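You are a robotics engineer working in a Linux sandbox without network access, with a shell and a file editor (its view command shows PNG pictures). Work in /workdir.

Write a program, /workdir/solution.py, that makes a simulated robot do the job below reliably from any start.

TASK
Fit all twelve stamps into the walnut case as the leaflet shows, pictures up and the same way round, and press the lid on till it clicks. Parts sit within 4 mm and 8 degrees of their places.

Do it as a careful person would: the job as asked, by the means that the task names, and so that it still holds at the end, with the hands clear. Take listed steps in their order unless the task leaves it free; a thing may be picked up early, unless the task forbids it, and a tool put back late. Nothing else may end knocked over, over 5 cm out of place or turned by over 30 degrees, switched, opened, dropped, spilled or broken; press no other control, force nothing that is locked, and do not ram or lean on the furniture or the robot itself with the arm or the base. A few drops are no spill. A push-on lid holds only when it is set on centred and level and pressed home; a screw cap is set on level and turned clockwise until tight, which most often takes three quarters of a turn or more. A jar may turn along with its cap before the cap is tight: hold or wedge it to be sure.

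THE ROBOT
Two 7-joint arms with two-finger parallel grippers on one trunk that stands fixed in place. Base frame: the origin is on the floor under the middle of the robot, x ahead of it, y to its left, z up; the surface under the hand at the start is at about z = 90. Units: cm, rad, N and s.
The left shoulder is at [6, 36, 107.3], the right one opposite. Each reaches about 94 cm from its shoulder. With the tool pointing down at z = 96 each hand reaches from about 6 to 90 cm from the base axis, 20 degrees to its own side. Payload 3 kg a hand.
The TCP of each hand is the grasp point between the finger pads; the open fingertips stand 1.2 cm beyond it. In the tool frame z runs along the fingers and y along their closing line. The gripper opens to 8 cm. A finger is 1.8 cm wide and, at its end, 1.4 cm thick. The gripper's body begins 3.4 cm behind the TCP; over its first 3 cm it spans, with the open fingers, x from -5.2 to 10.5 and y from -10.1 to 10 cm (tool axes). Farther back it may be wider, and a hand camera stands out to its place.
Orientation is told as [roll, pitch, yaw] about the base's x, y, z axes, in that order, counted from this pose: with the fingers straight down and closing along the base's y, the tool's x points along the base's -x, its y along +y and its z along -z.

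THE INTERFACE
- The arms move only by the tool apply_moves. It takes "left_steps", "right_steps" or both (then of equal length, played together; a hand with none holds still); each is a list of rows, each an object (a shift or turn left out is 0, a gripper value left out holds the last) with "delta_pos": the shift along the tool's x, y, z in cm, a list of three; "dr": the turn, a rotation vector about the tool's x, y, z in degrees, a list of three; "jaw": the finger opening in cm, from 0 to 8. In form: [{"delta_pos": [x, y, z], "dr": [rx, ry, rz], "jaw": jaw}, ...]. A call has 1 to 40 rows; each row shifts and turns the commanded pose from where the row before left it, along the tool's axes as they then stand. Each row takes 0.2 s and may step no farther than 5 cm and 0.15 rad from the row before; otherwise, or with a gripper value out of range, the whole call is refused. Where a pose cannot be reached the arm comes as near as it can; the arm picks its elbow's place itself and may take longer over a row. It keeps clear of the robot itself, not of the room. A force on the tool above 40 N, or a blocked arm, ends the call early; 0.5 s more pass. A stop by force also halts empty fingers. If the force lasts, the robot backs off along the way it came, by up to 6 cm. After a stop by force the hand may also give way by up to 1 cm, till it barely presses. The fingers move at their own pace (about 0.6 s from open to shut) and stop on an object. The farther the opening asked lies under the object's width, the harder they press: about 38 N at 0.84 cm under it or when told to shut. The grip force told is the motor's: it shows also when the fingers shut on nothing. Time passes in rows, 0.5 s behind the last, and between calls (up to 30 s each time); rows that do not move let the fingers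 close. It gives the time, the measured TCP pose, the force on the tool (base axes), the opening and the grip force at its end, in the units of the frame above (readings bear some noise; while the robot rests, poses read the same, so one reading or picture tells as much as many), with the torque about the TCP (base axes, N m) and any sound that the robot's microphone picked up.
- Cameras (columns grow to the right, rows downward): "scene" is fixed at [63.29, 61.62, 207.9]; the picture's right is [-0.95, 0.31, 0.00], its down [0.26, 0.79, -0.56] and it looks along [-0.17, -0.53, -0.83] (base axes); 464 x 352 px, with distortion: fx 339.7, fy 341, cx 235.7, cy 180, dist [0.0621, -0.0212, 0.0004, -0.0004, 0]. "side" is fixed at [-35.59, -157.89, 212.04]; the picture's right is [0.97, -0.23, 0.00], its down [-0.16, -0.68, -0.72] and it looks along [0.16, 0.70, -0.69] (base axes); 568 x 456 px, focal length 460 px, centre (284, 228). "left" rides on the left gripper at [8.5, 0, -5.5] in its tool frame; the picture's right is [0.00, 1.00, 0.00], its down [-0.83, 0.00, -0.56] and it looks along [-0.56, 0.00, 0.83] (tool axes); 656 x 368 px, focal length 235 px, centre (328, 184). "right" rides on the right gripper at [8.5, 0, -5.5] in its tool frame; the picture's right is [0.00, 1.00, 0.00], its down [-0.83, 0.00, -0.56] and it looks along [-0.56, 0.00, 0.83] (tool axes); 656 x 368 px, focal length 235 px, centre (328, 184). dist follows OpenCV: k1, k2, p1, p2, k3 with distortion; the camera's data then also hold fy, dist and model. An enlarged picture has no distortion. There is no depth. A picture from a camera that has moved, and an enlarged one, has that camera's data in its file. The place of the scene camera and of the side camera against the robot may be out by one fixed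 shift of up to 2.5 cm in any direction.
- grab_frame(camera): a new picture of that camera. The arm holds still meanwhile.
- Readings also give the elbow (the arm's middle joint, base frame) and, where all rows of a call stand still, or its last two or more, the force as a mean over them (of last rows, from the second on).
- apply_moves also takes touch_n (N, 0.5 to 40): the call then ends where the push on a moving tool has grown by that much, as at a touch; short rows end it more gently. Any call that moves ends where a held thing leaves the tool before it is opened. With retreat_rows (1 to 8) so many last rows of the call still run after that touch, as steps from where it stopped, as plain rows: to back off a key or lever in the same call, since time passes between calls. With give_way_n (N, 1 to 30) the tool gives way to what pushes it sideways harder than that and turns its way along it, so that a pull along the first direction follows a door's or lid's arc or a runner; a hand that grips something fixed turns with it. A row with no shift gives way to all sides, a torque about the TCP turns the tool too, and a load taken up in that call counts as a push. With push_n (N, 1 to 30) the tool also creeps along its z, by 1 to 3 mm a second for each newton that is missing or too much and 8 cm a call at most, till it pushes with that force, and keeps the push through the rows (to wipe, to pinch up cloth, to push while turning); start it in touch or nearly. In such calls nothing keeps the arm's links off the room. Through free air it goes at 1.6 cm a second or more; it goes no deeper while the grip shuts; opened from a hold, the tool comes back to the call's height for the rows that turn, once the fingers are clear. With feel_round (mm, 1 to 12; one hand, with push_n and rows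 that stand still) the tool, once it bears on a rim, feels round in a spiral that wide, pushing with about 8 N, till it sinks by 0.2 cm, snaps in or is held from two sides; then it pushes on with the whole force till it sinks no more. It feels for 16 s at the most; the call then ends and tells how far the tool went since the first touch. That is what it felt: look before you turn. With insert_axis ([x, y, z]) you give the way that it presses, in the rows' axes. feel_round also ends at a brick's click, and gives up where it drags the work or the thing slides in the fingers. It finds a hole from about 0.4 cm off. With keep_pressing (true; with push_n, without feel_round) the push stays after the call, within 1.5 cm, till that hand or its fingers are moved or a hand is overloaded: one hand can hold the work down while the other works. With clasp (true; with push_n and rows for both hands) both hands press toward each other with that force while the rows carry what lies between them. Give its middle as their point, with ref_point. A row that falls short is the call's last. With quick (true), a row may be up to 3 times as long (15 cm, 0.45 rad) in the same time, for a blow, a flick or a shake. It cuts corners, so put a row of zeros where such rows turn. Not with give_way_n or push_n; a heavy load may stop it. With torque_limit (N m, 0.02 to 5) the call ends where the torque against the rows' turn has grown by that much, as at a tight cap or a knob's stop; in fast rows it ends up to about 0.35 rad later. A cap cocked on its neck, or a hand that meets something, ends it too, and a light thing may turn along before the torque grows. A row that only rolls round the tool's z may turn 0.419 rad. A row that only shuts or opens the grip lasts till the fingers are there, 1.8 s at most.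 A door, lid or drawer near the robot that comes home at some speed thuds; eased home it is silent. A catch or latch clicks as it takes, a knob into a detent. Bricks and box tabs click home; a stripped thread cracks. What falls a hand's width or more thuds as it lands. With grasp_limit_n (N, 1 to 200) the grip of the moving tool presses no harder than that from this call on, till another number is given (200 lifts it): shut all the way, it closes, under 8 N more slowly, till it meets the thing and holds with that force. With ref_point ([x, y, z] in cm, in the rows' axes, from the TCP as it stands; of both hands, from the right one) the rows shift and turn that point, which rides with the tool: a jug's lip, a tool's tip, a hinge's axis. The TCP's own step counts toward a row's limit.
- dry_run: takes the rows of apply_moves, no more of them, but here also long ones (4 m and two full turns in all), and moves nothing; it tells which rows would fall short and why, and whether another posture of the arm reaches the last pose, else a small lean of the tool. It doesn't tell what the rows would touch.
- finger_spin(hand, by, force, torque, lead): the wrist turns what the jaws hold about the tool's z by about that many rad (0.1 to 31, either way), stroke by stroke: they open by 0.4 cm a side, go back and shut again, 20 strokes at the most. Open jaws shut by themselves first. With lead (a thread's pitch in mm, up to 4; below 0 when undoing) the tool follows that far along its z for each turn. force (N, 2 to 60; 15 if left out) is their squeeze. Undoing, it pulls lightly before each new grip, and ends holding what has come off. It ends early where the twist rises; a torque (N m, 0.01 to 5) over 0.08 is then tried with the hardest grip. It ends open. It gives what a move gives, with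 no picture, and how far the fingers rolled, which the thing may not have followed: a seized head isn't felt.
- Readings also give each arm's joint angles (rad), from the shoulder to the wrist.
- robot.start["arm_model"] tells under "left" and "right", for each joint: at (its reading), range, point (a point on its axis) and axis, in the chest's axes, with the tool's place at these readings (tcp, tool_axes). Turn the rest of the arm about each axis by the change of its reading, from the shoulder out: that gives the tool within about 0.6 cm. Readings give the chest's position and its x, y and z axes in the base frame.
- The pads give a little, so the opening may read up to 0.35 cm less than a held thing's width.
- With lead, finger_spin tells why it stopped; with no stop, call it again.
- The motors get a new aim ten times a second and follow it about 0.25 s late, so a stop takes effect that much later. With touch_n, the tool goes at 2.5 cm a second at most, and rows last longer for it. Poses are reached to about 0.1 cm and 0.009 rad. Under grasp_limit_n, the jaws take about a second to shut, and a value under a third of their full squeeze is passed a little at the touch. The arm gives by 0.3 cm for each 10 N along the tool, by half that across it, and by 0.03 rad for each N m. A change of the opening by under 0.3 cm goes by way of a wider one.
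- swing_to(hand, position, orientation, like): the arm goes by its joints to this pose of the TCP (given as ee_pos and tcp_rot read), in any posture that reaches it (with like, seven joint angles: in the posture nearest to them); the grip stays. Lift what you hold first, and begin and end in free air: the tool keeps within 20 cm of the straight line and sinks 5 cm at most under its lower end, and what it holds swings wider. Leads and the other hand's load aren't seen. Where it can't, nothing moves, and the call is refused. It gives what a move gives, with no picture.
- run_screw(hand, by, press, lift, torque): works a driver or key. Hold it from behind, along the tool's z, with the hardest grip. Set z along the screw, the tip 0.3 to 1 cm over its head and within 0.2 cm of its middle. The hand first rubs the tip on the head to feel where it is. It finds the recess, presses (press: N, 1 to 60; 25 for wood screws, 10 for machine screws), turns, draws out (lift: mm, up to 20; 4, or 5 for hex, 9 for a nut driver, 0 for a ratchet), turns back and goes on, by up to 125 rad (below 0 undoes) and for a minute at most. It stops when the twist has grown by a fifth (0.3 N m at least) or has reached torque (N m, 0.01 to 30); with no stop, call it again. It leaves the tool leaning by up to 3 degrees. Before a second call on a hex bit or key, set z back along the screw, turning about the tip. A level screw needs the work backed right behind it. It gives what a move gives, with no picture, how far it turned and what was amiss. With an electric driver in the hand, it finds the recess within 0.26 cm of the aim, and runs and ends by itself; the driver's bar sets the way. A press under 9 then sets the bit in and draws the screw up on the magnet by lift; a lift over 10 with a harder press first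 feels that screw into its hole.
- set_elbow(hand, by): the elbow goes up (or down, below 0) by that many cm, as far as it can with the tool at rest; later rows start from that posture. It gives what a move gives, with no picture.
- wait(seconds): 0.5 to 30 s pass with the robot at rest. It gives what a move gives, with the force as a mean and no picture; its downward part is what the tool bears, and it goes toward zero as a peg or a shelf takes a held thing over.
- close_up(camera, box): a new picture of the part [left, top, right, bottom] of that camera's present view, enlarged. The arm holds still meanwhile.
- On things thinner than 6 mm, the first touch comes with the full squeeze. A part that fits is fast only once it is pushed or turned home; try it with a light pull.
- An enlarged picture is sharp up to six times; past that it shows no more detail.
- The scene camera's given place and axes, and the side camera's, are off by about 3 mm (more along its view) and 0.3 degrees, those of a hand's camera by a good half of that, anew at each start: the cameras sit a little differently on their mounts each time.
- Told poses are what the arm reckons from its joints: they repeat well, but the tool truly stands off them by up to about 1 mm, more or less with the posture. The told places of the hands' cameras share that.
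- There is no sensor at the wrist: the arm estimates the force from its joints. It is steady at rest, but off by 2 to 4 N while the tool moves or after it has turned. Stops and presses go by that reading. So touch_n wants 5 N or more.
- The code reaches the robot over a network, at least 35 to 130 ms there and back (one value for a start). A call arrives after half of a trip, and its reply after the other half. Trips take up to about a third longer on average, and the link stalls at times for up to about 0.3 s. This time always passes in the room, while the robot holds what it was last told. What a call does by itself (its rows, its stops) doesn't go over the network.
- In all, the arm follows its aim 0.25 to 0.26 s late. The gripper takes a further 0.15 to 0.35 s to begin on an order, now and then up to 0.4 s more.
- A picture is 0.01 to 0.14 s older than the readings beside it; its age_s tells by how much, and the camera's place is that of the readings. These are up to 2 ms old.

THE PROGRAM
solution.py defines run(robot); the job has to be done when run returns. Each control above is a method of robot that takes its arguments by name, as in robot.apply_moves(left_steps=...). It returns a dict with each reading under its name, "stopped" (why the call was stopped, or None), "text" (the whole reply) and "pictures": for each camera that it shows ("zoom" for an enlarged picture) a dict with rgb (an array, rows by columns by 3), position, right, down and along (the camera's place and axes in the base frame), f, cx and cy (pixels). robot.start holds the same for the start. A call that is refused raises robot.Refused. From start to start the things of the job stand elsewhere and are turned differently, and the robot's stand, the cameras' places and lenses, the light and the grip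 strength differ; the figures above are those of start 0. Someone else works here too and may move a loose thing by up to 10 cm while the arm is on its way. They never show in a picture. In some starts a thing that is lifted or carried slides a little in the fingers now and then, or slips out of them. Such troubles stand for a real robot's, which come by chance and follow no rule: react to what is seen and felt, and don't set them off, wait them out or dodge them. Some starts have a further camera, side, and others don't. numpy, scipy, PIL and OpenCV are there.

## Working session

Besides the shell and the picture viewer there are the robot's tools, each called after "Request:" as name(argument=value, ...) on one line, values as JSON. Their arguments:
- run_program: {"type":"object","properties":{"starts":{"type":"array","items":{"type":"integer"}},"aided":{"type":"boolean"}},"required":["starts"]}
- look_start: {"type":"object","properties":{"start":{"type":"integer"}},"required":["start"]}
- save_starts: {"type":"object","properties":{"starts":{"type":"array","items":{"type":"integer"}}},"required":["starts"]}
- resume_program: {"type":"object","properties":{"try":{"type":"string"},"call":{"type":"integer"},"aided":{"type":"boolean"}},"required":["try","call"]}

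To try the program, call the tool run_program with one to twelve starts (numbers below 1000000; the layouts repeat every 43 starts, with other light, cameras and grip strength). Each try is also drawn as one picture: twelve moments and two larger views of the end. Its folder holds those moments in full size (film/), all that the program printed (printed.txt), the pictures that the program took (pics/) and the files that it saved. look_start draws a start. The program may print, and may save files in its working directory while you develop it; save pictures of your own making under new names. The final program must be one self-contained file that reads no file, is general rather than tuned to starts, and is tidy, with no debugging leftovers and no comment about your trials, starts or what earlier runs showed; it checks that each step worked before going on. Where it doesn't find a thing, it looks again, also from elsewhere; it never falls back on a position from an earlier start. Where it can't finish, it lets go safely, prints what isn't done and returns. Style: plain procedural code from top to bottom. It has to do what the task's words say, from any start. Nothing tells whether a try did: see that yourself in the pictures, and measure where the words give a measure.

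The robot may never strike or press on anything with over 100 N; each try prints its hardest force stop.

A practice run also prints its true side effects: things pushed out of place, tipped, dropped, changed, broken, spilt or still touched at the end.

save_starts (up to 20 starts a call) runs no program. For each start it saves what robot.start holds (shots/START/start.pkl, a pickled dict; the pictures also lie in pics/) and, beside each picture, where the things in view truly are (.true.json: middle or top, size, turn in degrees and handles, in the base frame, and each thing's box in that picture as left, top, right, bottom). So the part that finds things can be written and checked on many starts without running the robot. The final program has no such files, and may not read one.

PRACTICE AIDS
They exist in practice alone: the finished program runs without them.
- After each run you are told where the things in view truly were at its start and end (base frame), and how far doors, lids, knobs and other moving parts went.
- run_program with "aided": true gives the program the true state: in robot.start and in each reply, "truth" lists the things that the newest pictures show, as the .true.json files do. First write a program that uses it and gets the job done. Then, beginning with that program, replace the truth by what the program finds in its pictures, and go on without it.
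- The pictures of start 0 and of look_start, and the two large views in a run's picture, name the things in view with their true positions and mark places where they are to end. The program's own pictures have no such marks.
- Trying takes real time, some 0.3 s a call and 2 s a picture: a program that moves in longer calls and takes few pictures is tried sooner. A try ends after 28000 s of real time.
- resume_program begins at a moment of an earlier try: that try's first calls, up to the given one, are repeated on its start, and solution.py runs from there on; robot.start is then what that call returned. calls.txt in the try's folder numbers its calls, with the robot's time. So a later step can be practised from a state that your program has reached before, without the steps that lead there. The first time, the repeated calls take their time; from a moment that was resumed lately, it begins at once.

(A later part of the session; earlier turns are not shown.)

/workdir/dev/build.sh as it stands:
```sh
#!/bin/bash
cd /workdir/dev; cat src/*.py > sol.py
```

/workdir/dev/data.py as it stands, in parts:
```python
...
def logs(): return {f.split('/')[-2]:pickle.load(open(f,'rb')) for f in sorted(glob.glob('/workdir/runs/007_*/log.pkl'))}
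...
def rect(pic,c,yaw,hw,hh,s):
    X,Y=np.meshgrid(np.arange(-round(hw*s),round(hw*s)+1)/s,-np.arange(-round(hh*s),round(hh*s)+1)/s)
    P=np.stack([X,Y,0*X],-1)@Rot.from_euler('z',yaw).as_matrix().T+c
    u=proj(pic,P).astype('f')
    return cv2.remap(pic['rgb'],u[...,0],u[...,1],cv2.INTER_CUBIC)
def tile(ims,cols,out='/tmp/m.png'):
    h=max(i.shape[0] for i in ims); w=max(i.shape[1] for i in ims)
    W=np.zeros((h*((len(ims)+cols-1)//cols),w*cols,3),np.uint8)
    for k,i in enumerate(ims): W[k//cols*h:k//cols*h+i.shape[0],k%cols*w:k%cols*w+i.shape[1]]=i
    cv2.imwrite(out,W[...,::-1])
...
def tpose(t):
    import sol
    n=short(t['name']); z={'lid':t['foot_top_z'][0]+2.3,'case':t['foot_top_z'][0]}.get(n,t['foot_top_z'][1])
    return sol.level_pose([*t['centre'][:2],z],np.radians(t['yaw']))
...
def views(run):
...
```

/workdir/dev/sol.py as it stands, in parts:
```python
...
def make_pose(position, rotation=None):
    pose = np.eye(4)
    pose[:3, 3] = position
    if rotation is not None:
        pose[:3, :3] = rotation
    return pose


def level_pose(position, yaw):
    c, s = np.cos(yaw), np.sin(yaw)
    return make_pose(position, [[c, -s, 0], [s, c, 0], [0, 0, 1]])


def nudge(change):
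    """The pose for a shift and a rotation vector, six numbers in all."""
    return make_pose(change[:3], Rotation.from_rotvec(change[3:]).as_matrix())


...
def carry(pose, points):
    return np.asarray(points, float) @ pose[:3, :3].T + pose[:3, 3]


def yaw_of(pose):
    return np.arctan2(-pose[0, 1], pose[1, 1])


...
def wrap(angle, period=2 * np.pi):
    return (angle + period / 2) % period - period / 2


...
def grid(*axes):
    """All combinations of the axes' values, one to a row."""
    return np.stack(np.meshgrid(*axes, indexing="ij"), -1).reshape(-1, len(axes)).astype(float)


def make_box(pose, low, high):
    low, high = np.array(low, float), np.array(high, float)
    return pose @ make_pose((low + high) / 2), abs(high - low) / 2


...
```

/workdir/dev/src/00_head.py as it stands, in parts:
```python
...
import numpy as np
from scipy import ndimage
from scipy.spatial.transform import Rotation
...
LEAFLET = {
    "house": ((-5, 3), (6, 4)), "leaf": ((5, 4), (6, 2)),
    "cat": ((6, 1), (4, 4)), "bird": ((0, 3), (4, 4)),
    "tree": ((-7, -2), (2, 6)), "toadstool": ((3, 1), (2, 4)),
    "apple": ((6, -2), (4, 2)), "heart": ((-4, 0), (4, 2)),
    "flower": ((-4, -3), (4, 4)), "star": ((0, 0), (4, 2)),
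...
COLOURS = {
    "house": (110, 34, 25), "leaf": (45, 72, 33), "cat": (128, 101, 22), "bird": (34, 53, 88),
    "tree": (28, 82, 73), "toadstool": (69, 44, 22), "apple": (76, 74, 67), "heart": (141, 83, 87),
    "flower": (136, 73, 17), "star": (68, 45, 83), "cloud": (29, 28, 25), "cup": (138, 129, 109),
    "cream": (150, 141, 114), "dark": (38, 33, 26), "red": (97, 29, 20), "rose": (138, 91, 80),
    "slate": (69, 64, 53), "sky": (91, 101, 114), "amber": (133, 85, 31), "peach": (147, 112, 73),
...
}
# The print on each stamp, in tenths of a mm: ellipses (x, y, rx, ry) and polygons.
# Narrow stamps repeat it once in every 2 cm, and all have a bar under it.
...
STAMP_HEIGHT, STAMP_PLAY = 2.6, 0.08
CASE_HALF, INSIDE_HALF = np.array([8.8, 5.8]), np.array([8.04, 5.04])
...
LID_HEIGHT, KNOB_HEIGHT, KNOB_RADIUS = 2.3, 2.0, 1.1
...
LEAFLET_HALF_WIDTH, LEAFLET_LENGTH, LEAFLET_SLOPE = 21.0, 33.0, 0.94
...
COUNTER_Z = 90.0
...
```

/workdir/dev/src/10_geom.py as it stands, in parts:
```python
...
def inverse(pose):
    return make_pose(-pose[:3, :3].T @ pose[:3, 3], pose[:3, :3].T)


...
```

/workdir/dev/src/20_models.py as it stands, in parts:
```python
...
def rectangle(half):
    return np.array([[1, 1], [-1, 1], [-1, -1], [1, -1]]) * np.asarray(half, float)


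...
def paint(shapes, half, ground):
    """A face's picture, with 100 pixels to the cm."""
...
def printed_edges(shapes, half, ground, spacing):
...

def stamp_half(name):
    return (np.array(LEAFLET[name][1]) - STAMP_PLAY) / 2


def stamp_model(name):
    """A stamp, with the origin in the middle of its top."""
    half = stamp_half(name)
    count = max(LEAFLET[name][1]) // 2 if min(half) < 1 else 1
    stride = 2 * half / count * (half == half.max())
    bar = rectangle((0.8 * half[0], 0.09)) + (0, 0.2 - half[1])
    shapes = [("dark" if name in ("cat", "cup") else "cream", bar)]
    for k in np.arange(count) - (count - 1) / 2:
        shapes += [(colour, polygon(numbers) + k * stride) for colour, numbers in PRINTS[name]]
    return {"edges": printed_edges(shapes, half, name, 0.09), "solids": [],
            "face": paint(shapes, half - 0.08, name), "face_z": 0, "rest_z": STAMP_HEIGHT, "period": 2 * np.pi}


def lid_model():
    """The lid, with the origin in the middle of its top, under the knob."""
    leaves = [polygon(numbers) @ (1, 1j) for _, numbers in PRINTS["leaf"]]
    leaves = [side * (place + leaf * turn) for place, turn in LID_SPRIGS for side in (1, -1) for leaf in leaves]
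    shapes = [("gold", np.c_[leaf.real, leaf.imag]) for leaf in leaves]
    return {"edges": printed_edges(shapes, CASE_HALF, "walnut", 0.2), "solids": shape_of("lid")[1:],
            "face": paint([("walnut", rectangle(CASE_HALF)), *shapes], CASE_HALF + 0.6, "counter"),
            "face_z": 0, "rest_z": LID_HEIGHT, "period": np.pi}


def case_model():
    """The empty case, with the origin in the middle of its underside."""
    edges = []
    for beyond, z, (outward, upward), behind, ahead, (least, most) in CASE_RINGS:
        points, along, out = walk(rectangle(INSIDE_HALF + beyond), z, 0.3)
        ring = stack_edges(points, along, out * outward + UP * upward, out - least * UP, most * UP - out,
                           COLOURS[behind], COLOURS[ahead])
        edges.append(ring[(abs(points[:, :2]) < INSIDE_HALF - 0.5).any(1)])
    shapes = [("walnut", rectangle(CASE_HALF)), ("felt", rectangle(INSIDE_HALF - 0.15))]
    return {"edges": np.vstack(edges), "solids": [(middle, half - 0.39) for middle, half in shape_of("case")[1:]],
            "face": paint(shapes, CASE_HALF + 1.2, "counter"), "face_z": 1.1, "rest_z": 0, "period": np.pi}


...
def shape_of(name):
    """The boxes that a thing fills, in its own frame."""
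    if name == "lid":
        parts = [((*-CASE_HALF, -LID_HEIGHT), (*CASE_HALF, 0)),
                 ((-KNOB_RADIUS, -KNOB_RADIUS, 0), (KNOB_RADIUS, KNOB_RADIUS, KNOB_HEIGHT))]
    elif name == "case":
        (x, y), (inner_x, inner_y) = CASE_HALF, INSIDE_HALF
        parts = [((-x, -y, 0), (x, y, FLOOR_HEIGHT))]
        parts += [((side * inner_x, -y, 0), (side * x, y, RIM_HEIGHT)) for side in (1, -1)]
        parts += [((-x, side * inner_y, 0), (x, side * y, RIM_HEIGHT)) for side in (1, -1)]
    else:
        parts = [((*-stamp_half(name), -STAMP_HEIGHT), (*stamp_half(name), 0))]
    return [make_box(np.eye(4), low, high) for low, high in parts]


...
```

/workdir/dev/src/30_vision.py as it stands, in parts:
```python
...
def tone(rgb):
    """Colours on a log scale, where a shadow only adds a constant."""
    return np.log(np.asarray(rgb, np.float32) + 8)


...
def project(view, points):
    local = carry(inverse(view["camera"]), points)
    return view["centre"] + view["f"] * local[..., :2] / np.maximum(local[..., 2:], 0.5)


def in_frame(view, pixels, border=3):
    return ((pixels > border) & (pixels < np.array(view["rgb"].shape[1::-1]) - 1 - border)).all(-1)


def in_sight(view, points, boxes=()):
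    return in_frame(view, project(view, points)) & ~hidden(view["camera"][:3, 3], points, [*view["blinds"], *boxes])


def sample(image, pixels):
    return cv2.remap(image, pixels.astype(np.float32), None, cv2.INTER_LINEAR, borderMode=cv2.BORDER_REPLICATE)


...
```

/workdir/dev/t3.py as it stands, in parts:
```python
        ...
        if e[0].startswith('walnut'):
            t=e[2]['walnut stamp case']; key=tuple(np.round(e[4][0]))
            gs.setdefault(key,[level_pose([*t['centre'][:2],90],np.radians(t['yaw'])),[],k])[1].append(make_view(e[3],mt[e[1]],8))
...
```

View /tmp/m.png

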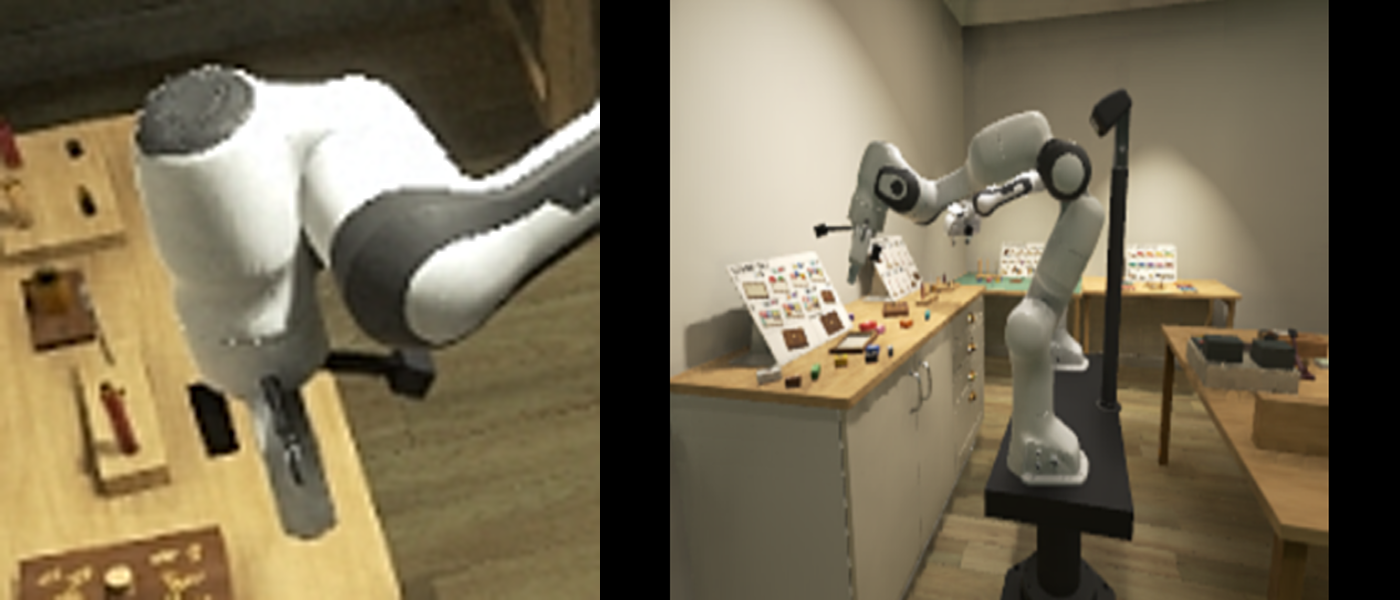

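```bash
cd /workdir/dev; python3 - <<'E'
m=open('src/20_models.py').read()
m=m.replace('''def stamp_half(name):''','''def make_template(face, face_z, origin_z, yaws):
    """What a search looks for: a face at its height over the counter, turned between two yaws."""
    half = np.array(face.shape[1::-1]) / 200
    return {"shades": tone(cv2.GaussianBlur(face, (0, 0), 14)), "half": half, "face_z": face_z,
            "origin_z": origin_z, "yaws": np.arange(*yaws, 0.5 / np.linalg.norm(half))}


def stamp_half(name):''')
m=m.replace('''"face": paint(shapes, half - 0.08, name), "face_z": 0, "rest_z": STAMP_HEIGHT, "period": 2 * np.pi}''','''"template": make_template(paint(shapes, half - 0.12, name), STAMP_HEIGHT, STAMP_HEIGHT, (-np.pi, np.pi))}''')
m=m.replace('''    return {"edges": printed_edges(shapes, CASE_HALF, "walnut", 0.2), "solids": shape_of("lid")[1:],
            "face": paint([("walnut", rectangle(CASE_HALF)), *shapes], CASE_HALF + 0.6, "counter"),
            "face_z": 0, "rest_z": LID_HEIGHT, "period": np.pi}''','''    face = paint([("walnut", rectangle(CASE_HALF)), *shapes], CASE_HALF + 0.4, "counter")
    return {"edges": printed_edges(shapes, CASE_HALF, "walnut", 0.2), "solids": shape_of("lid")[1:],
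            "template": make_template(face, LID_HEIGHT, LID_HEIGHT, (-np.pi, 0))}''')
m=m.replace('''"face": paint(shapes, CASE_HALF + 1.2, "counter"), "face_z": 1.1, "rest_z": 0, "period": np.pi}''','''"template": make_template(paint(shapes, CASE_HALF + 1.2, "counter"), 1.1, 0, (-np.pi, 0))}


def leaflet_model():
    """The leaflet's white lower margin, with the origin in the middle of the edge that it stands on."""
    margin = [("felt", rectangle((LEAFLET_HALF_WIDTH, 1.5)) + (0, 1.5))]
    face = paint(margin, np.array([LEAFLET_HALF_WIDTH + 3, 2]), "counter")
    return {"template": make_template(face, 0, 0, (-2.1, -1.05))}''')
m=m.replace('''    if name == "lid":
        parts''','''    if name == "leaflet":
        slope = nudge([0, 0, 0, LEAFLET_SLOPE, 0, 0])
        return [make_box(slope, (-LEAFLET_HALF_WIDTH - 1, -1, -20), (LEAFLET_HALF_WIDTH + 1, LEAFLET_LENGTH, 0.6))]
    if name == "lid":
        parts''')
open('src/20_models.py','w').write(m)
h=open('src/00_head.py').read().replace('from scipy import ndimage','from scipy import fft, ndimage'); open('src/00_head.py','w').write(h)
E
cat >> src/30_vision.py <<'E'

def search(view, template, middle, reach, base_z=COUNTER_Z):
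    """The level poses within `reach` of a place at which a template best matches, with their scores."""
    pitch = 0.22
    radius = int(np.linalg.norm(template["half"]) / pitch) + 1
    size = fft.next_fast_len(2 * (int(reach / pitch) + radius), True)
    marks = (np.arange(size) - size / 2) * pitch
    points = grid(middle[0] + marks, middle[1] + marks, [base_z + template["face_z"]]).reshape(size, size, 3)
    image = tone(sample(view["rgb"], project(view, points))).transpose(2, 0, 1)
    image -= GREY * image.mean(0)
    spectra = fft.rfft2(np.vstack([image, (image ** 2).sum(0, keepdims=True)]))
    marks = np.arange(radius, -radius - 1, -1) * pitch
    offsets = grid(marks, marks).reshape(len(marks), len(marks), 2)
    scores = []
    for yaw in template["yaws"]:
        local = offsets @ level_pose(0, yaw)[:2, :2]
        mask = (abs(local) < template["half"]).all(2)
        face = sample(template["shades"], (local + template["half"]) * 100).transpose(2, 0, 1)
        face -= GREY * face.mean(0)
        face = (face - face[:, mask].mean(1)[:, None, None]) * mask
        face /= np.linalg.norm(face)
        kernels = fft.rfft2(np.vstack([face, mask[None]]), (size, size))
        product = fft.irfft2((spectra[:3] * kernels[:3]).sum(0), (size, size))
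        sums = fft.irfft2(spectra * kernels[3], (size, size))
        spread = sums[3] - (sums[:3] ** 2).sum(0) / float(mask.sum()) + 0.003 * float(mask.sum())
        scores.append((product / np.sqrt(spread))[2 * radius:, 2 * radius:])
    best, turn = np.max(scores, 0), np.argmax(scores, 0)
    points = points[radius:-radius, radius:-radius]
    peaks = (best == ndimage.maximum_filter(best, 5)) & in_frame(view, project(view, points))
    return [(best[i, j], level_pose((*points[i, j, :2], base_z + template["origin_z"]), template["yaws"][turn[i, j]]))
            for i, j in np.argwhere(peaks)[np.argsort(-best[peaks])[:6]]]
GREY = 0.5
E
cat > t8.py <<'E'
from data import *
import sol,sys,time
from sol import *
sol.GREY=float(sys.argv[1])
M={n:stamp_model(n) for n in LEAFLET}; M.update(case=case_model(),lid=lid_model(),leaflet=leaflet_model())
out={n:[] for n in M}
for s in (1,28,29,7,19,22):
    V=views(f'008_start{s}'); T=V[-1]['truth']; t0=time.time()
    for n in M:
        c=[x for i in (0,1,4,5,6) for x in search(V[i],M[n]['template'],V[i]['camera'][:2,3]+(3,0),24)]
        p=tpose(T[n])
        if n=='leaflet': p=p@make_pose((0,-9.65,0))
        per=np.pi if n in('case','lid') else 2*np.pi
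        e=[(sc,np.linalg.norm((q-p)[:2,3]),abs(np.degrees(wrap(yaw_of(q)-yaw_of(p),per)))) for sc,q in c]
        ok=lambda x:x[1]<(2.5 if n=='leaflet' else .7) and x[2]<15
        g=max([x for x in e if ok(x)],default=(0,0,0)); b=max(x for x in e if not ok(x))
        out[n].append('%.2f(%.1f,%2.0f)/%.2f(%2.0f)'%(*g,b[0],b[1]))
print(time.time()-t0)
for n in M: print('%9s'%n,'  '.join(out[n]))
E
./build.sh; export OMP_NUM_THREADS=1; python3 t8.py 0 > /tmp/a & python3 t8.py 0.6 > /tmp/b; wait; cat /tmp/a /tmp/b
```

```text
14.055246114730835
    house 0.94(0.2, 2)/0.70(28)  0.97(0.2, 1)/0.66(21)  0.88(0.2, 3)/0.65(26)  0.83(0.2, 3)/0.70(32)  0.95(0.3, 0)/0.65(26)  0.92(0.2, 5)/0.67(15)
     leaf 0.80(0.1, 0)/0.60(77)  0.82(0.1, 3)/0.62(41)  0.83(0.2, 2)/0.66( 2)  0.84(0.1, 0)/0.60(52)  0.67(0.1, 2)/0.60(41)  0.92(0.1, 1)/0.60(70)
      cat 0.78(0.0, 5)/0.56( 3)  0.84(0.1, 1)/0.60(55)  0.87(0.1, 4)/0.57( 3)  0.82(0.2, 2)/0.58(43)  0.81(0.2, 5)/0.57(48)  0.89(0.2, 5)/0.58(10)
     bird 0.93(0.1, 3)/0.62(56)  0.91(0.2, 2)/0.57(17)  0.80(0.3, 1)/0.60(42)  0.72(0.1, 2)/0.61(32)  0.96(0.3, 0)/0.62(44)  0.91(0.1, 1)/0.64(31)
     tree 0.81(0.3, 3)/0.63( 2)  0.00(0.0, 0)/0.49(36)  0.82(0.1, 3)/0.57( 2)  0.88(0.1, 1)/0.52(54)  0.79(0.2, 4)/0.65( 0)  0.65(0.1, 5)/0.54(39)
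toadstool 0.80(0.0, 6)/0.72(112)  0.00(0.0, 0)/0.63(59)  0.88(0.1, 1)/0.68(33)  0.87(0.2, 5)/0.68(97)  0.87(0.2, 3)/0.66( 2)  0.98(0.2, 0)/0.70( 2)
    apple 0.78(0.4, 3)/0.78(51)  0.94(0.2, 0)/0.85(61)  0.81(0.1, 6)/0.81(12)  0.77(0.1, 3)/0.90(32)  0.81(0.0, 4)/0.83(53)  0.89(0.2, 5)/0.78(24)
    heart 0.67(0.3, 6)/0.76(26)  0.56(0.1, 4)/0.76(57)  0.81(0.3, 3)/0.80( 7)  0.00(0.0, 0)/0.79(27)  0.75(0.3, 5)/0.73(18)  0.71(0.2, 6)/0.70(54)
   flower 0.97(0.2, 2)/0.71(26)  0.78(0.1, 5)/0.77(27)  0.95(0.2, 1)/0.72(11)  0.96(0.2, 4)/0.78(57)  0.97(0.4, 4)/0.72(26)  0.77(0.1, 3)/0.70(52)
     star 0.88(0.2, 5)/0.71(51)  0.89(0.1, 2)/0.86(61)  0.93(0.1, 0)/0.77(26)  0.89(0.1, 0)/0.74(62)  0.84(0.3, 1)/0.77(53)  0.00(0.0, 0)/0.80(49)
    cloud 0.60(0.1, 5)/0.77(54)  0.82(0.1, 5)/0.88(17)  0.90(0.1, 1)/0.83(26)  0.87(0.2, 1)/0.87(63)  0.92(0.2, 2)/0.80( 7)  0.82(0.3, 6)/0.85(24)
      cup 0.85(0.1, 1)/0.73(26)  0.81(0.1, 6)/0.68(80)  0.93(0.1, 3)/0.74(93)  0.96(0.1, 1)/0.71(45)  0.92(0.1, 2)/0.72(14)  0.95(0.2, 0)/0.71(40)
     case 0.80(0.3, 0)/0.88( 1)  0.59(0.6, 1)/0.76( 1)  0.00(0.0, 0)/0.74( 1)  0.80(0.6, 0)/0.45(16)  0.00(0.0, 0)/0.73( 1)  0.80(0.7, 1)/0.51(36)
      lid 0.51(0.3, 2)/0.36( 2)  0.00(0.0, 0)/0.38(103)  0.45(0.3, 1)/0.32( 4)  0.37(0.1, 0)/0.35( 1)  0.00(0.0, 0)/0.39(57)  0.52(0.2, 0)/0.40(24)
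  leaflet 0.57(0.8, 2)/0.71(86)  0.00(0.0, 0)/0.54(21)  0.54(1.1, 1)/0.66(88)  0.60(0.6, 2)/0.79(86)  0.55(1.6, 1)/0.55( 3)  0.58(0.4, 1)/0.56( 3)
23.168026447296143
    house 0.93(0.2, 2)/0.56(27)  0.96(0.2, 1)/0.59(22)  0.88(0.2, 3)/0.54(33)  0.84(0.2, 3)/0.66(32)  0.94(0.3, 0)/0.58(26)  0.91(0.2, 5)/0.54(13)
     leaf 0.79(0.1, 0)/0.51(77)  0.79(0.1, 3)/0.50(51)  0.81(0.2, 2)/0.54( 2)  0.81(0.1, 0)/0.49(32)  0.69(0.1, 2)/0.50(11)  0.88(0.1, 1)/0.49(60)
      cat 0.00(0.0, 0)/0.78( 0)  0.85(0.1, 1)/0.64( 0)  0.84(0.1, 4)/0.49(24)  0.81(0.2, 2)/0.53(34)  0.78(0.2, 6)/0.56(40)  0.86(0.2, 6)/0.54(21)
     bird 0.92(0.1, 3)/0.48(10)  0.88(0.2, 2)/0.44(47)  0.75(0.3, 1)/0.53(24)  0.70(0.1, 2)/0.46(34)  0.94(0.3, 0)/0.52(39)  0.91(0.2, 1)/0.48(33)
     tree 0.76(0.3, 3)/0.56( 2)  0.00(0.0, 0)/0.36(33)  0.80(0.2, 3)/0.58( 2)  0.84(0.1, 1)/0.46( 2)  0.76(0.3, 4)/0.52( 2)  0.62(0.2, 5)/0.48( 2)
toadstool 0.80(0.0, 6)/0.68(112)  0.00(0.0, 0)/0.58( 2)  0.85(0.1, 1)/0.61(39)  0.87(0.2, 5)/0.64(97)  0.86(0.2, 3)/0.65( 2)  0.96(0.2, 0)/0.66( 2)
    apple 0.74(0.4, 3)/0.63(51)  0.88(0.2, 0)/0.74(17)  0.75(0.1, 6)/0.75(12)  0.72(0.1, 3)/0.76(32)  0.77(0.0, 4)/0.74( 6)  0.82(0.2, 5)/0.73(24)
    heart 0.63(0.3, 6)/0.60(26)  0.60(0.1, 4)/0.58(57)  0.79(0.3, 3)/0.65( 7)  0.34(0.5, 6)/0.65(27)  0.72(0.3, 5)/0.58(18)  0.66(0.1, 6)/0.46(56)
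   flower 0.96(0.2, 2)/0.66(15)  0.86(0.1, 5)/0.71(26)  0.94(0.2, 1)/0.67(11)  0.96(0.2, 4)/0.69(57)  0.97(0.4, 4)/0.64(26)  0.86(0.1, 3)/0.63(39)
     star 0.84(0.2, 5)/0.55(17)  0.86(0.1, 2)/0.65(61)  0.89(0.1, 0)/0.56(26)  0.82(0.1, 0)/0.54(23)  0.84(0.3, 1)/0.58(53)  0.00(0.0, 0)/0.59(49)
    cloud 0.58(0.1, 5)/0.72( 8)  0.80(0.1, 5)/0.83(17)  0.87(0.1, 1)/0.70(12)  0.85(0.2, 1)/0.72(63)  0.89(0.2, 2)/0.75( 7)  0.79(0.3, 6)/0.79(24)
      cup 0.84(0.1, 1)/0.64(91)  0.76(0.1, 6)/0.62(80)  0.90(0.1, 3)/0.70(93)  0.92(0.1, 1)/0.62(45)  0.89(0.4, 6)/0.59(14)  0.92(0.2, 0)/0.59(41)
     case 0.81(0.3, 0)/0.84( 1)  0.62(0.6, 1)/0.74( 1)  0.00(0.0, 0)/0.74( 1)  0.80(0.4, 0)/0.45(17)  0.73(0.5, 1)/0.65( 1)  0.80(0.5, 1)/0.49(27)
      lid 0.50(0.3, 2)/0.31( 3)  0.26(0.1, 2)/0.31(103)  0.43(0.3, 1)/0.28( 3)  0.33(0.1, 0)/0.28( 1)  0.00(0.0, 0)/0.33(59)  0.51(0.2, 0)/0.32(23)
  leaflet 0.67(0.8, 2)/0.79(86)  0.41(0.8, 2)/0.47(11)  0.67(0.9, 1)/0.74(88)  0.72(0.6, 1)/0.84(86)  0.65(1.2, 1)/0.62(78)  0.67(0.4, 1)/0.61(71)
```

```bash
cd /workdir/dev; python3 - <<'E'
m=open('src/20_models.py').read()
a=m.index('def make_template'); b=m.index('def stamp_half')
m=m[:a]+'''def make_template(shapes, half, face_z, origin_z, yaws):
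    """What a search looks for: a face at its height over the counter, turned between two yaws."""
    face = cv2.resize(paint(shapes, half + 2, "counter"), None, fx=0.1, fy=0.1, interpolation=cv2.INTER_AREA)
    return {"looks": looks(cv2.GaussianBlur(face, (0, 0), 1.2), 0.1, COLOURS["counter"]), "half": half,
            "face_z": face_z, "origin_z": origin_z, "yaws": np.arange(*yaws, 0.5 / np.linalg.norm(half))}


'''+m[b:]
m=m.replace('''"template": make_template(paint(shapes, half - 0.12, name), STAMP_HEIGHT, STAMP_HEIGHT, (-np.pi, np.pi))}''','''"template": make_template([(name, rectangle(half + 0.2)), *shapes], half - 0.1,
                                      STAMP_HEIGHT, STAMP_HEIGHT, (-np.pi, np.pi))}''')
m=m.replace('''    face = paint([("walnut", rectangle(CASE_HALF)), *shapes], CASE_HALF + 0.4, "counter")
''','').replace('make_template(face, LID_HEIGHT, LID_HEIGHT, (-np.pi, 0))','''make_template([("walnut", rectangle(CASE_HALF)), *shapes], CASE_HALF + 0.4,
                                      LID_HEIGHT, LID_HEIGHT, (-np.pi, 0))''')
m=m.replace('make_template(paint(shapes, CASE_HALF + 1.2, "counter"), 1.1','make_template(shapes, CASE_HALF + 0.8, 0.7')
m=m.replace('''    face = paint(margin, np.array([LEAFLET_HALF_WIDTH + 3, 2]), "counter")
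''','').replace('make_template(face, 0, 0,','make_template(margin, np.array([LEAFLET_HALF_WIDTH + 3, 2]), 0, 0,').replace('1.5)) + (0, 1.5)','2)) + (0, 2)')
open('src/20_models.py','w').write(m)
v=open('src/30_vision.py').read()
v=v[:v.index('def search')]+'''def looks(rgb, pitch, counter):
    """A top view in terms that light and shadow change little: its tint against the counter's, plus its detail."""
    shades = tone(rgb) - tone(counter)
    grey = shades.mean(2)
    detail = grey - cv2.GaussianBlur(grey, (0, 0), P[0] / pitch)
    detail /= np.sqrt(cv2.GaussianBlur(detail ** 2, (0, 0), P[0] / pitch) + P[1] ** 2)
    tint = shades - grey[..., None]
    return P[3] * tint / np.sqrt((tint ** 2).sum(2, keepdims=True) + P[2] ** 2) + 0.58 * detail[..., None]


def search(view, template, middle, reach, counter, base_z=COUNTER_Z):
    """The level poses within `reach` of a place at which a template matches best, with their scores."""
    pitch = 0.22
    radius = int(np.linalg.norm(template["half"]) / pitch) + 1
    size = fft.next_fast_len(2 * (int(reach / pitch) + radius), True)
    marks = (np.arange(size) - size / 2) * pitch
    points = grid(middle[0] + marks, middle[1] + marks, [base_z + template["face_z"]]).reshape(size, size, 3)
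    image = looks(sample(view["rgb"], project(view, points)), pitch, counter).transpose(2, 0, 1)
    spectra = fft.rfft2(np.vstack([image, (image ** 2).sum(0, keepdims=True)]))
    marks = np.arange(radius, -radius - 1, -1) * pitch
    offsets = grid(marks, marks).reshape(len(marks), len(marks), 2)
    scores = []
    for yaw in template["yaws"]:
        local = offsets @ level_pose(0, yaw)[:2, :2]
        mask = (abs(local) < template["half"]).all(2)
        face = sample(template["looks"], (local + template["half"] + 2) * 10 - 0.5).transpose(2, 0, 1) * mask
        products = spectra * fft.rfft2(np.vstack([face, mask[None]]), (size, size))
        shared, whole = fft.irfft2([products[:3].sum(0), products[3]], (size, size))[:, 2 * radius:, 2 * radius:]
        scores.append(2 * shared / (whole + (face ** 2).sum()))
    best, turn = np.max(scores, 0), np.argmax(scores, 0)
    points = points[radius:-radius, radius:-radius]
    peaks = (best == ndimage.maximum_filter(best, 5)) & in_frame(view, project(view, points))
    return [(best[i, j], level_pose((*points[i, j, :2], base_z + template["origin_z"]), template["yaws"][turn[i, j]]))
            for i, j in np.argwhere(peaks)[np.argsort(-best[peaks])[:6]]]
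P=[.6,.08,.3,1.]
'''
open('src/30_vision.py','w').write(v)
t=open('t8.py').read().replace('sol.GREY=float(sys.argv[1])','sol.P[:]=map(float,sys.argv[1:])').replace('(3,0),24)','(3,0),24,cc(V[i]))').replace('out={n','''def cc(v):
    p=grid(np.arange(60,88.),np.arange(-45,15.),[90]); u=project(v,p); u=u[in_sight(v,p)]
    return np.median(sample(v['rgb'],u[None])[0],0)
out={n''').replace("else .7)","else 1.5 if n=='case' else .7)")
open('t8.py','w').write(t)
E
./build.sh; export OMP_NUM_THREADS=1; python3 t8.py .6 .08 .3 1 > /tmp/a & python3 t8.py .6 .08 .6 1.8 > /tmp/b; wait; cat /tmp/a /tmp/b
```

```text
9.453166246414185
    house 0.91(0.2, 1)/0.56(28)  0.93(0.2, 2)/0.53(16)  0.89(0.3, 2)/0.51(40)  0.77(0.2, 5)/0.57(54)  0.94(0.3, 2)/0.54(26)  0.90(0.2, 3)/0.56(11)
     leaf 0.79(0.1, 2)/0.71(65)  0.78(0.1, 3)/0.66( 2)  0.81(0.1, 4)/0.64( 2)  0.76(0.1, 0)/0.66(46)  0.80(0.1, 4)/0.69(33)  0.87(0.1, 2)/0.65( 2)
      cat 0.74(0.2, 3)/0.57(103)  0.76(0.1, 3)/0.52( 3)  0.76(0.1, 4)/0.58(109)  0.83(0.2, 1)/0.58( 3)  0.76(0.1, 4)/0.53( 2)  0.83(0.2, 3)/0.54( 3)
     bird 0.89(0.1, 1)/0.74(51)  0.95(0.2, 1)/0.74(27)  0.79(0.3, 3)/0.75(14)  0.80(0.2, 7)/0.72(37)  0.92(0.2, 0)/0.76(37)  0.87(0.2, 1)/0.76(12)
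     tree 0.90(0.2, 3)/0.75( 2)  0.00(0.0, 0)/0.69(41)  0.85(0.1, 2)/0.70(65)  0.79(0.2, 2)/0.65(58)  0.85(0.2, 4)/0.69( 2)  0.71(0.1, 6)/0.69(62)
toadstool 0.80(0.0, 3)/0.61(100)  0.00(0.0, 0)/0.59(36)  0.77(0.1, 2)/0.59(33)  0.81(0.2, 5)/0.58( 2)  0.84(0.2, 3)/0.63( 2)  0.87(0.2, 0)/0.65( 2)
    apple 0.76(0.1, 5)/0.85(51)  0.83(0.2, 3)/0.88(61)  0.89(0.1, 3)/0.88(12)  0.75(0.1, 3)/0.89(32)  0.79(0.3, 4)/0.84(36)  0.87(0.3, 6)/0.84(61)
    heart 0.86(0.3, 7)/0.82(26)  0.83(0.3, 5)/0.87(57)  0.84(0.3, 5)/0.88( 7)  0.00(0.0, 0)/0.84(27)  0.88(0.2, 2)/0.84(18)  0.90(0.2, 4)/0.82(54)
   flower 0.85(0.3, 0)/0.73(26)  0.85(0.1, 4)/0.74(42)  0.84(0.0, 1)/0.56(25)  0.82(0.1, 6)/0.73(57)  0.90(0.2, 5)/0.60(33)  0.88(0.1, 1)/0.68(51)
     star 0.89(0.2, 5)/0.76(26)  0.90(0.1, 2)/0.83(66)  0.80(0.2, 2)/0.84(26)  0.93(0.2, 1)/0.80(62)  0.93(0.3, 3)/0.84(59)  0.00(0.0, 0)/0.82(25)
    cloud 0.00(0.0, 0)/0.80(52)  0.86(0.1, 3)/0.79(66)  0.88(0.1, 1)/0.78(40)  0.85(0.2, 4)/0.82(63)  0.89(0.2, 1)/0.82(60)  0.87(0.3, 4)/0.76(12)
      cup 0.88(0.1, 2)/0.77(48)  0.89(0.2, 2)/0.82(43)  0.95(0.1, 1)/0.78(24)  0.90(0.1, 3)/0.77(10)  0.91(0.1, 3)/0.79(28)  0.94(0.2, 0)/0.79(19)
     case 0.77(0.7, 0)/0.60( 2)  0.73(0.5, 1)/0.62( 4)  0.65(0.8, 1)/0.66(47)  0.66(0.6, 0)/0.60(81)  0.67(0.8, 1)/0.64(50)  0.70(0.4, 1)/0.63(70)
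      lid 0.58(0.3, 1)/0.31(47)  0.43(0.1, 0)/0.38(78)  0.51(0.3, 1)/0.34(89)  0.33(0.1, 0)/0.28(25)  0.42(0.3, 1)/0.36(91)  0.61(0.2, 0)/0.37(78)
  leaflet 0.74(0.3, 0)/0.74(86)  0.70(0.5, 1)/0.62(15)  0.75(0.1, 0)/0.73(86)  0.73(0.1, 0)/0.75(86)  0.72(0.9, 0)/0.67( 6)  0.76(0.2, 1)/0.71( 4)
9.943532943725586
    house 0.93(0.2, 1)/0.53( 4)  0.94(0.2, 2)/0.54( 3)  0.91(0.3, 2)/0.47( 3)  0.79(0.2, 5)/0.60( 3)  0.95(0.3, 2)/0.61( 1)  0.92(0.2, 3)/0.51( 4)
     leaf 0.81(0.1, 2)/0.74(65)  0.80(0.1, 3)/0.66( 2)  0.83(0.1, 4)/0.70(46)  0.79(0.1, 0)/0.70(46)  0.82(0.1, 4)/0.73(33)  0.88(0.1, 2)/0.67( 2)
      cat 0.81(0.2, 3)/0.60(103)  0.82(0.1, 3)/0.52( 3)  0.82(0.1, 4)/0.61(109)  0.87(0.2, 1)/0.61( 3)  0.82(0.1, 4)/0.56( 2)  0.88(0.2, 3)/0.58( 3)
     bird 0.93(0.1, 1)/0.75(55)  0.97(0.2, 1)/0.75(28)  0.86(0.3, 3)/0.77(14)  0.84(0.2, 7)/0.73(38)  0.95(0.2, 0)/0.76(13)  0.91(0.2, 1)/0.75(12)
     tree 0.93(0.2, 3)/0.78( 2)  0.70(0.7, 2)/0.71( 1)  0.91(0.1, 2)/0.76( 2)  0.87(0.2, 2)/0.71( 2)  0.90(0.2, 4)/0.74( 2)  0.81(0.1, 6)/0.72( 2)
toadstool 0.79(0.0, 3)/0.60(100)  0.00(0.0, 0)/0.58(36)  0.77(0.1, 2)/0.58(33)  0.80(0.2, 5)/0.58( 2)  0.83(0.2, 3)/0.62( 2)  0.87(0.2, 0)/0.65( 2)
    apple 0.78(0.1, 5)/0.85(51)  0.84(0.2, 3)/0.87(61)  0.90(0.1, 3)/0.87(12)  0.79(0.1, 3)/0.88(32)  0.82(0.3, 4)/0.84(36)  0.88(0.3, 6)/0.84(61)
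    heart 0.87(0.3, 7)/0.83(26)  0.85(0.3, 5)/0.88(57)  0.85(0.3, 5)/0.88( 7)  0.00(0.0, 0)/0.85(27)  0.89(0.3, 2)/0.85(18)  0.91(0.2, 4)/0.81(54)
   flower 0.87(0.3, 0)/0.66(26)  0.86(0.1, 4)/0.71(42)  0.86(0.0, 1)/0.50(11)  0.86(0.1, 5)/0.66(57)  0.90(0.3, 5)/0.56(26)  0.88(0.1, 1)/0.59(51)
     star 0.92(0.2, 5)/0.78(47)  0.91(0.1, 2)/0.80(24)  0.86(0.2, 2)/0.81(26)  0.94(0.2, 1)/0.78(21)  0.95(0.3, 3)/0.82(59)  0.71(0.7, 7)/0.80(13)
    cloud 0.00(0.0, 0)/0.80(54)  0.85(0.1, 3)/0.80(66)  0.88(0.1, 1)/0.78(16)  0.84(0.2, 4)/0.83(63)  0.89(0.2, 1)/0.83(60)  0.87(0.3, 4)/0.80(12)
      cup 0.88(0.1, 2)/0.82(48)  0.90(0.2, 2)/0.84(43)  0.96(0.1, 1)/0.81(24)  0.92(0.1, 3)/0.81(10)  0.92(0.1, 3)/0.82(37)  0.94(0.2, 0)/0.81(39)
     case 0.78(0.7, 0)/0.63(79)  0.75(0.5, 1)/0.65( 4)  0.67(0.8, 1)/0.68(47)  0.69(0.6, 0)/0.64(81)  0.70(0.8, 1)/0.67(65)  0.74(0.4, 1)/0.66(22)
      lid 0.58(0.3, 1)/0.30(47)  0.42(0.1, 0)/0.38(78)  0.50(0.3, 1)/0.33(89)  0.32(0.1, 0)/0.27(43)  0.42(0.3, 1)/0.35(91)  0.61(0.2, 0)/0.36(78)
  leaflet 0.77(0.3, 0)/0.76(86)  0.73(0.6, 1)/0.65(15)  0.77(0.1, 0)/0.76(86)  0.76(0.1, 0)/0.78(86)  0.75(0.9, 0)/0.69( 6)  0.78(0.2, 1)/0.73( 4)
```

```bash
cd /workdir/dev; cat > t9.py <<'E'
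from data import *
from sol import *
ims=[]
P=np.stack([*np.meshgrid(np.arange(-70,71)/20,-np.arange(-70,71)/20),np.zeros((141,141))],-1)
for s,n in ((7,'heart'),(28,'heart'),(1,'cloud'),(28,'tree'),(28,'toadstool'),(22,'star'),(7,'apple')):
    V=views(f'008_start{s}'); p=tpose(V[-1]['truth'][n])
    ims+=[sample(v['rgb'],project(v,carry(p,P))).astype('u1') for v in V]
    ims.append(cv2.resize((stamp_model(n)['template']['looks']*80+128).clip(0,255).astype('u1')[::-1],None,fx=1.4,fy=1.4))
tile(ims,11)
for s in (1,28,29,7,19,22):
    V=views(f'008_start{s}'); o=[]
    for i in (0,1,4,5,6):
        v=V[i]; p=grid(np.arange(60,88.),np.arange(-45,15.),[90]); u=project(v,p); u=u[in_sight(v,p)]
        o.append(np.median(sample(v['rgb'],u[None])[0],0).round())
    print(s,*o)
E
python3 t9.py
```

```text
1 [209. 180. 120.] [197. 170. 114.] [198. 172. 114.] [198. 175. 116.] [233. 212. 144.]
28 [255. 254. 180.] [255. 255. 191.] [197. 166. 106.] [208. 177. 113.] [226. 198. 130.]
29 [212. 178. 112.] [217. 181. 115.] [161. 133.  86.] [189. 156.  98.] [216. 184. 115.]
7 [226. 194. 131.] [223. 192. 128.] [252. 215. 143.] [253. 221. 144.] [254. 234. 155.]
19 [190. 161. 113.] [179. 152. 106.] [162. 128.  90.] [167. 134.  90.] [200. 166. 113.]
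22 [196. 168. 117.] [227. 198. 139.] [146. 124.  94.] [171. 151. 105.] [183. 164. 114.]
```

View /tmp/m.png

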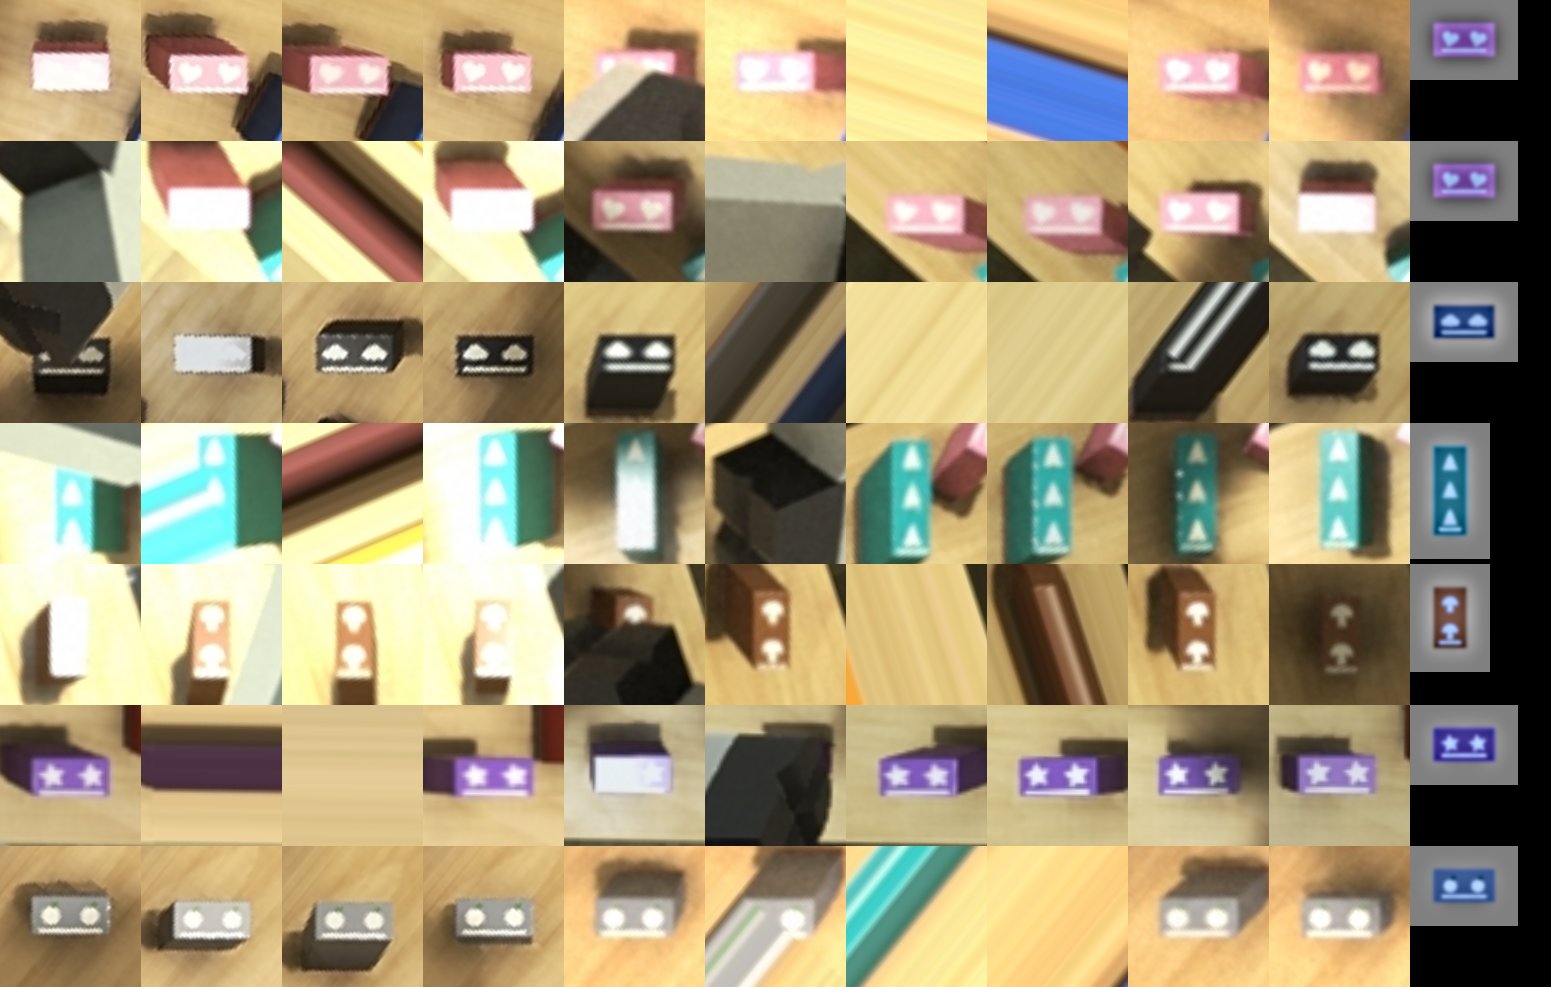

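```bash
cd /workdir/dev; python3 - <<'E'
m=open('src/20_models.py').read()
m=m.replace('0.1, COLOURS["counter"])','0.1, COLOURS["cream"])')
open('src/20_models.py','w').write(m)
v=open('src/30_vision.py').read()
v=v.replace('reach, counter, base_z','reach, base_z').replace('pitch, counter).transpose','pitch, LAMPLIGHT).transpose').replace('def looks(rgb, pitch, counter)','def looks(rgb, pitch, white)').replace('tone(counter)','tone(white)').replace("its tint against the counter's, plus","its tint plus")
open('src/30_vision.py','w').write(v)
h=open('src/00_head.py').read().replace('# The print on each','LAMPLIGHT = (150, 144, 125)\n# The print on each'); open('src/00_head.py','w').write(h)
t=open('t8.py').read().replace('(3,0),24,cc(V[i]))]','(14,0),30) if n=="leaflet" or (x[1][0,3]>50 and x[1][1,3]>-72 and not (abs(carry(inverse(tpose(T["leaflet"])),x[1][:3,3])[:2]-(0,8))<(22,19)).all())]').replace('(0,1,4,5,6)','(2,3,7,8,9)')
open('t8.py','w').write(t)
from data import *
L=logs()
for k,l in L.items():
    a=[e for e in l if e[0]=='walnut stamp case'][0]; b=[e for e in l if e[0]=='wide'][0]; c=a[2]['walnut stamp case']['centre']
    print([rect(e[3],c,0,6,6,5).mean((0,1)).round() for e in (a,b)])
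E
./build.sh; export OMP_NUM_THREADS=1; python3 t8.py .6 .08 .3 1.3 > /tmp/a & python3 t8.py .45 .05 .5 2 > /tmp/b; wait; cat /tmp/a /tmp/b | sed 's/(0\.[0-3],..)//g'
```

```text
[array([108.,  95.,  69.]), array([102.,  90.,  66.])]
[array([126., 114.,  90.]), array([135., 122.,  97.])]
[array([142., 124.,  99.]), array([143., 126., 100.])]
[array([118., 112.,  91.]), array([4., 3., 3.])]
[array([136., 124.,  96.]), array([0., 0., 0.])]
[array([101.,  96.,  76.]), array([0., 0., 0.])]
17.59815287590027
    house 0.92/0.81( 1)  0.95/0.74( 4)  0.92(0.4, 2)/0.77( 1)  0.95/0.77( 2)  0.94/0.75( 2)  0.93/0.78( 1)
     leaf 0.83/0.64( 2)  0.86/0.75( 2)  0.81/0.70( 2)  0.80/0.65( 2)  0.80/0.65( 2)  0.92/0.67( 2)
      cat 0.89/0.81( 3)  0.91/0.81( 3)  0.90/0.83( 3)  0.89/0.80( 3)  0.90/0.79( 3)  0.93/0.81( 3)
     bird 0.94/0.35(46)  0.96/0.58(116)  0.90/0.54(26)  0.92/0.41(11)  0.96/0.60(13)  0.93/0.47(28)
     tree 0.92/0.72( 2)  0.88/0.75( 1)  0.91(0.4, 2)/0.77( 2)  0.94/0.70( 2)  0.89/0.74( 2)  0.84/0.78( 2)
toadstool 0.89/0.78(113)  0.89/0.79( 2)  0.93/0.79( 1)  0.85/0.79(99)  0.92/0.78( 1)  0.86/0.76( 2)
    apple 0.61/0.58( 8)  0.65/0.72(17)  0.70/0.68(12)  0.77/0.62(32)  0.80/0.69( 7)  0.00/0.66(24)
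    heart 0.75/0.57( 7)  0.68/0.55(57)  0.81/0.55( 7)  0.90/0.61(22)  0.90/0.58( 2)  0.65/0.65( 2)
   flower 0.91/0.81(27)  0.90/0.86(44)  0.87/0.80(27)  0.91/0.75(24)  0.00/0.83(32)  0.95/0.81(52)
     star 0.00/0.62(48)  0.90/0.63(26)  0.86/0.58(11)  0.91/0.63(23)  0.91/0.65( 2)  0.88/0.60(14)
    cloud 0.63/0.42(11)  0.82/0.55(66)  0.75/0.60(12)  0.00/0.59(37)  0.82/0.61( 7)  0.76/0.52(26)
      cup 0.83/0.46(37)  0.76/0.52(15)  0.00/0.44(33)  0.78/0.50(15)  0.80/0.52(21)  0.78/0.52(28)
     case 0.76/0.56( 3)  0.67(0.4, 1)/0.53( 2)  0.77(0.4, 1)/0.57( 2)  0.84/0.66( 2)  0.80/0.65( 2)  0.72/0.52( 2)
      lid 0.79/0.74(26)  0.82/0.72( 3)  0.80/0.76(22)  0.00/0.78(40)  0.88/0.77(22)  0.82/0.72(64)
  leaflet 0.80(0.6, 0)/0.76( 5)  0.82/0.77( 5)  0.00/0.63(40)  0.00/0.71(58)  0.83(2.2, 0)/0.83( 3)  0.81/0.78( 4)Traceback (most recent call last):
  File "/workdir/dev/t8.py", line 19, in <module>
    g=max([x for x in e if ok(x)],default=(0,0,0)); b=max(x for x in e if not ok(x))
                                                      ~~~^^^^^^^^^^^^^^^^^^^^^^^^^^^
ValueError: max() iterable argument is empty
```

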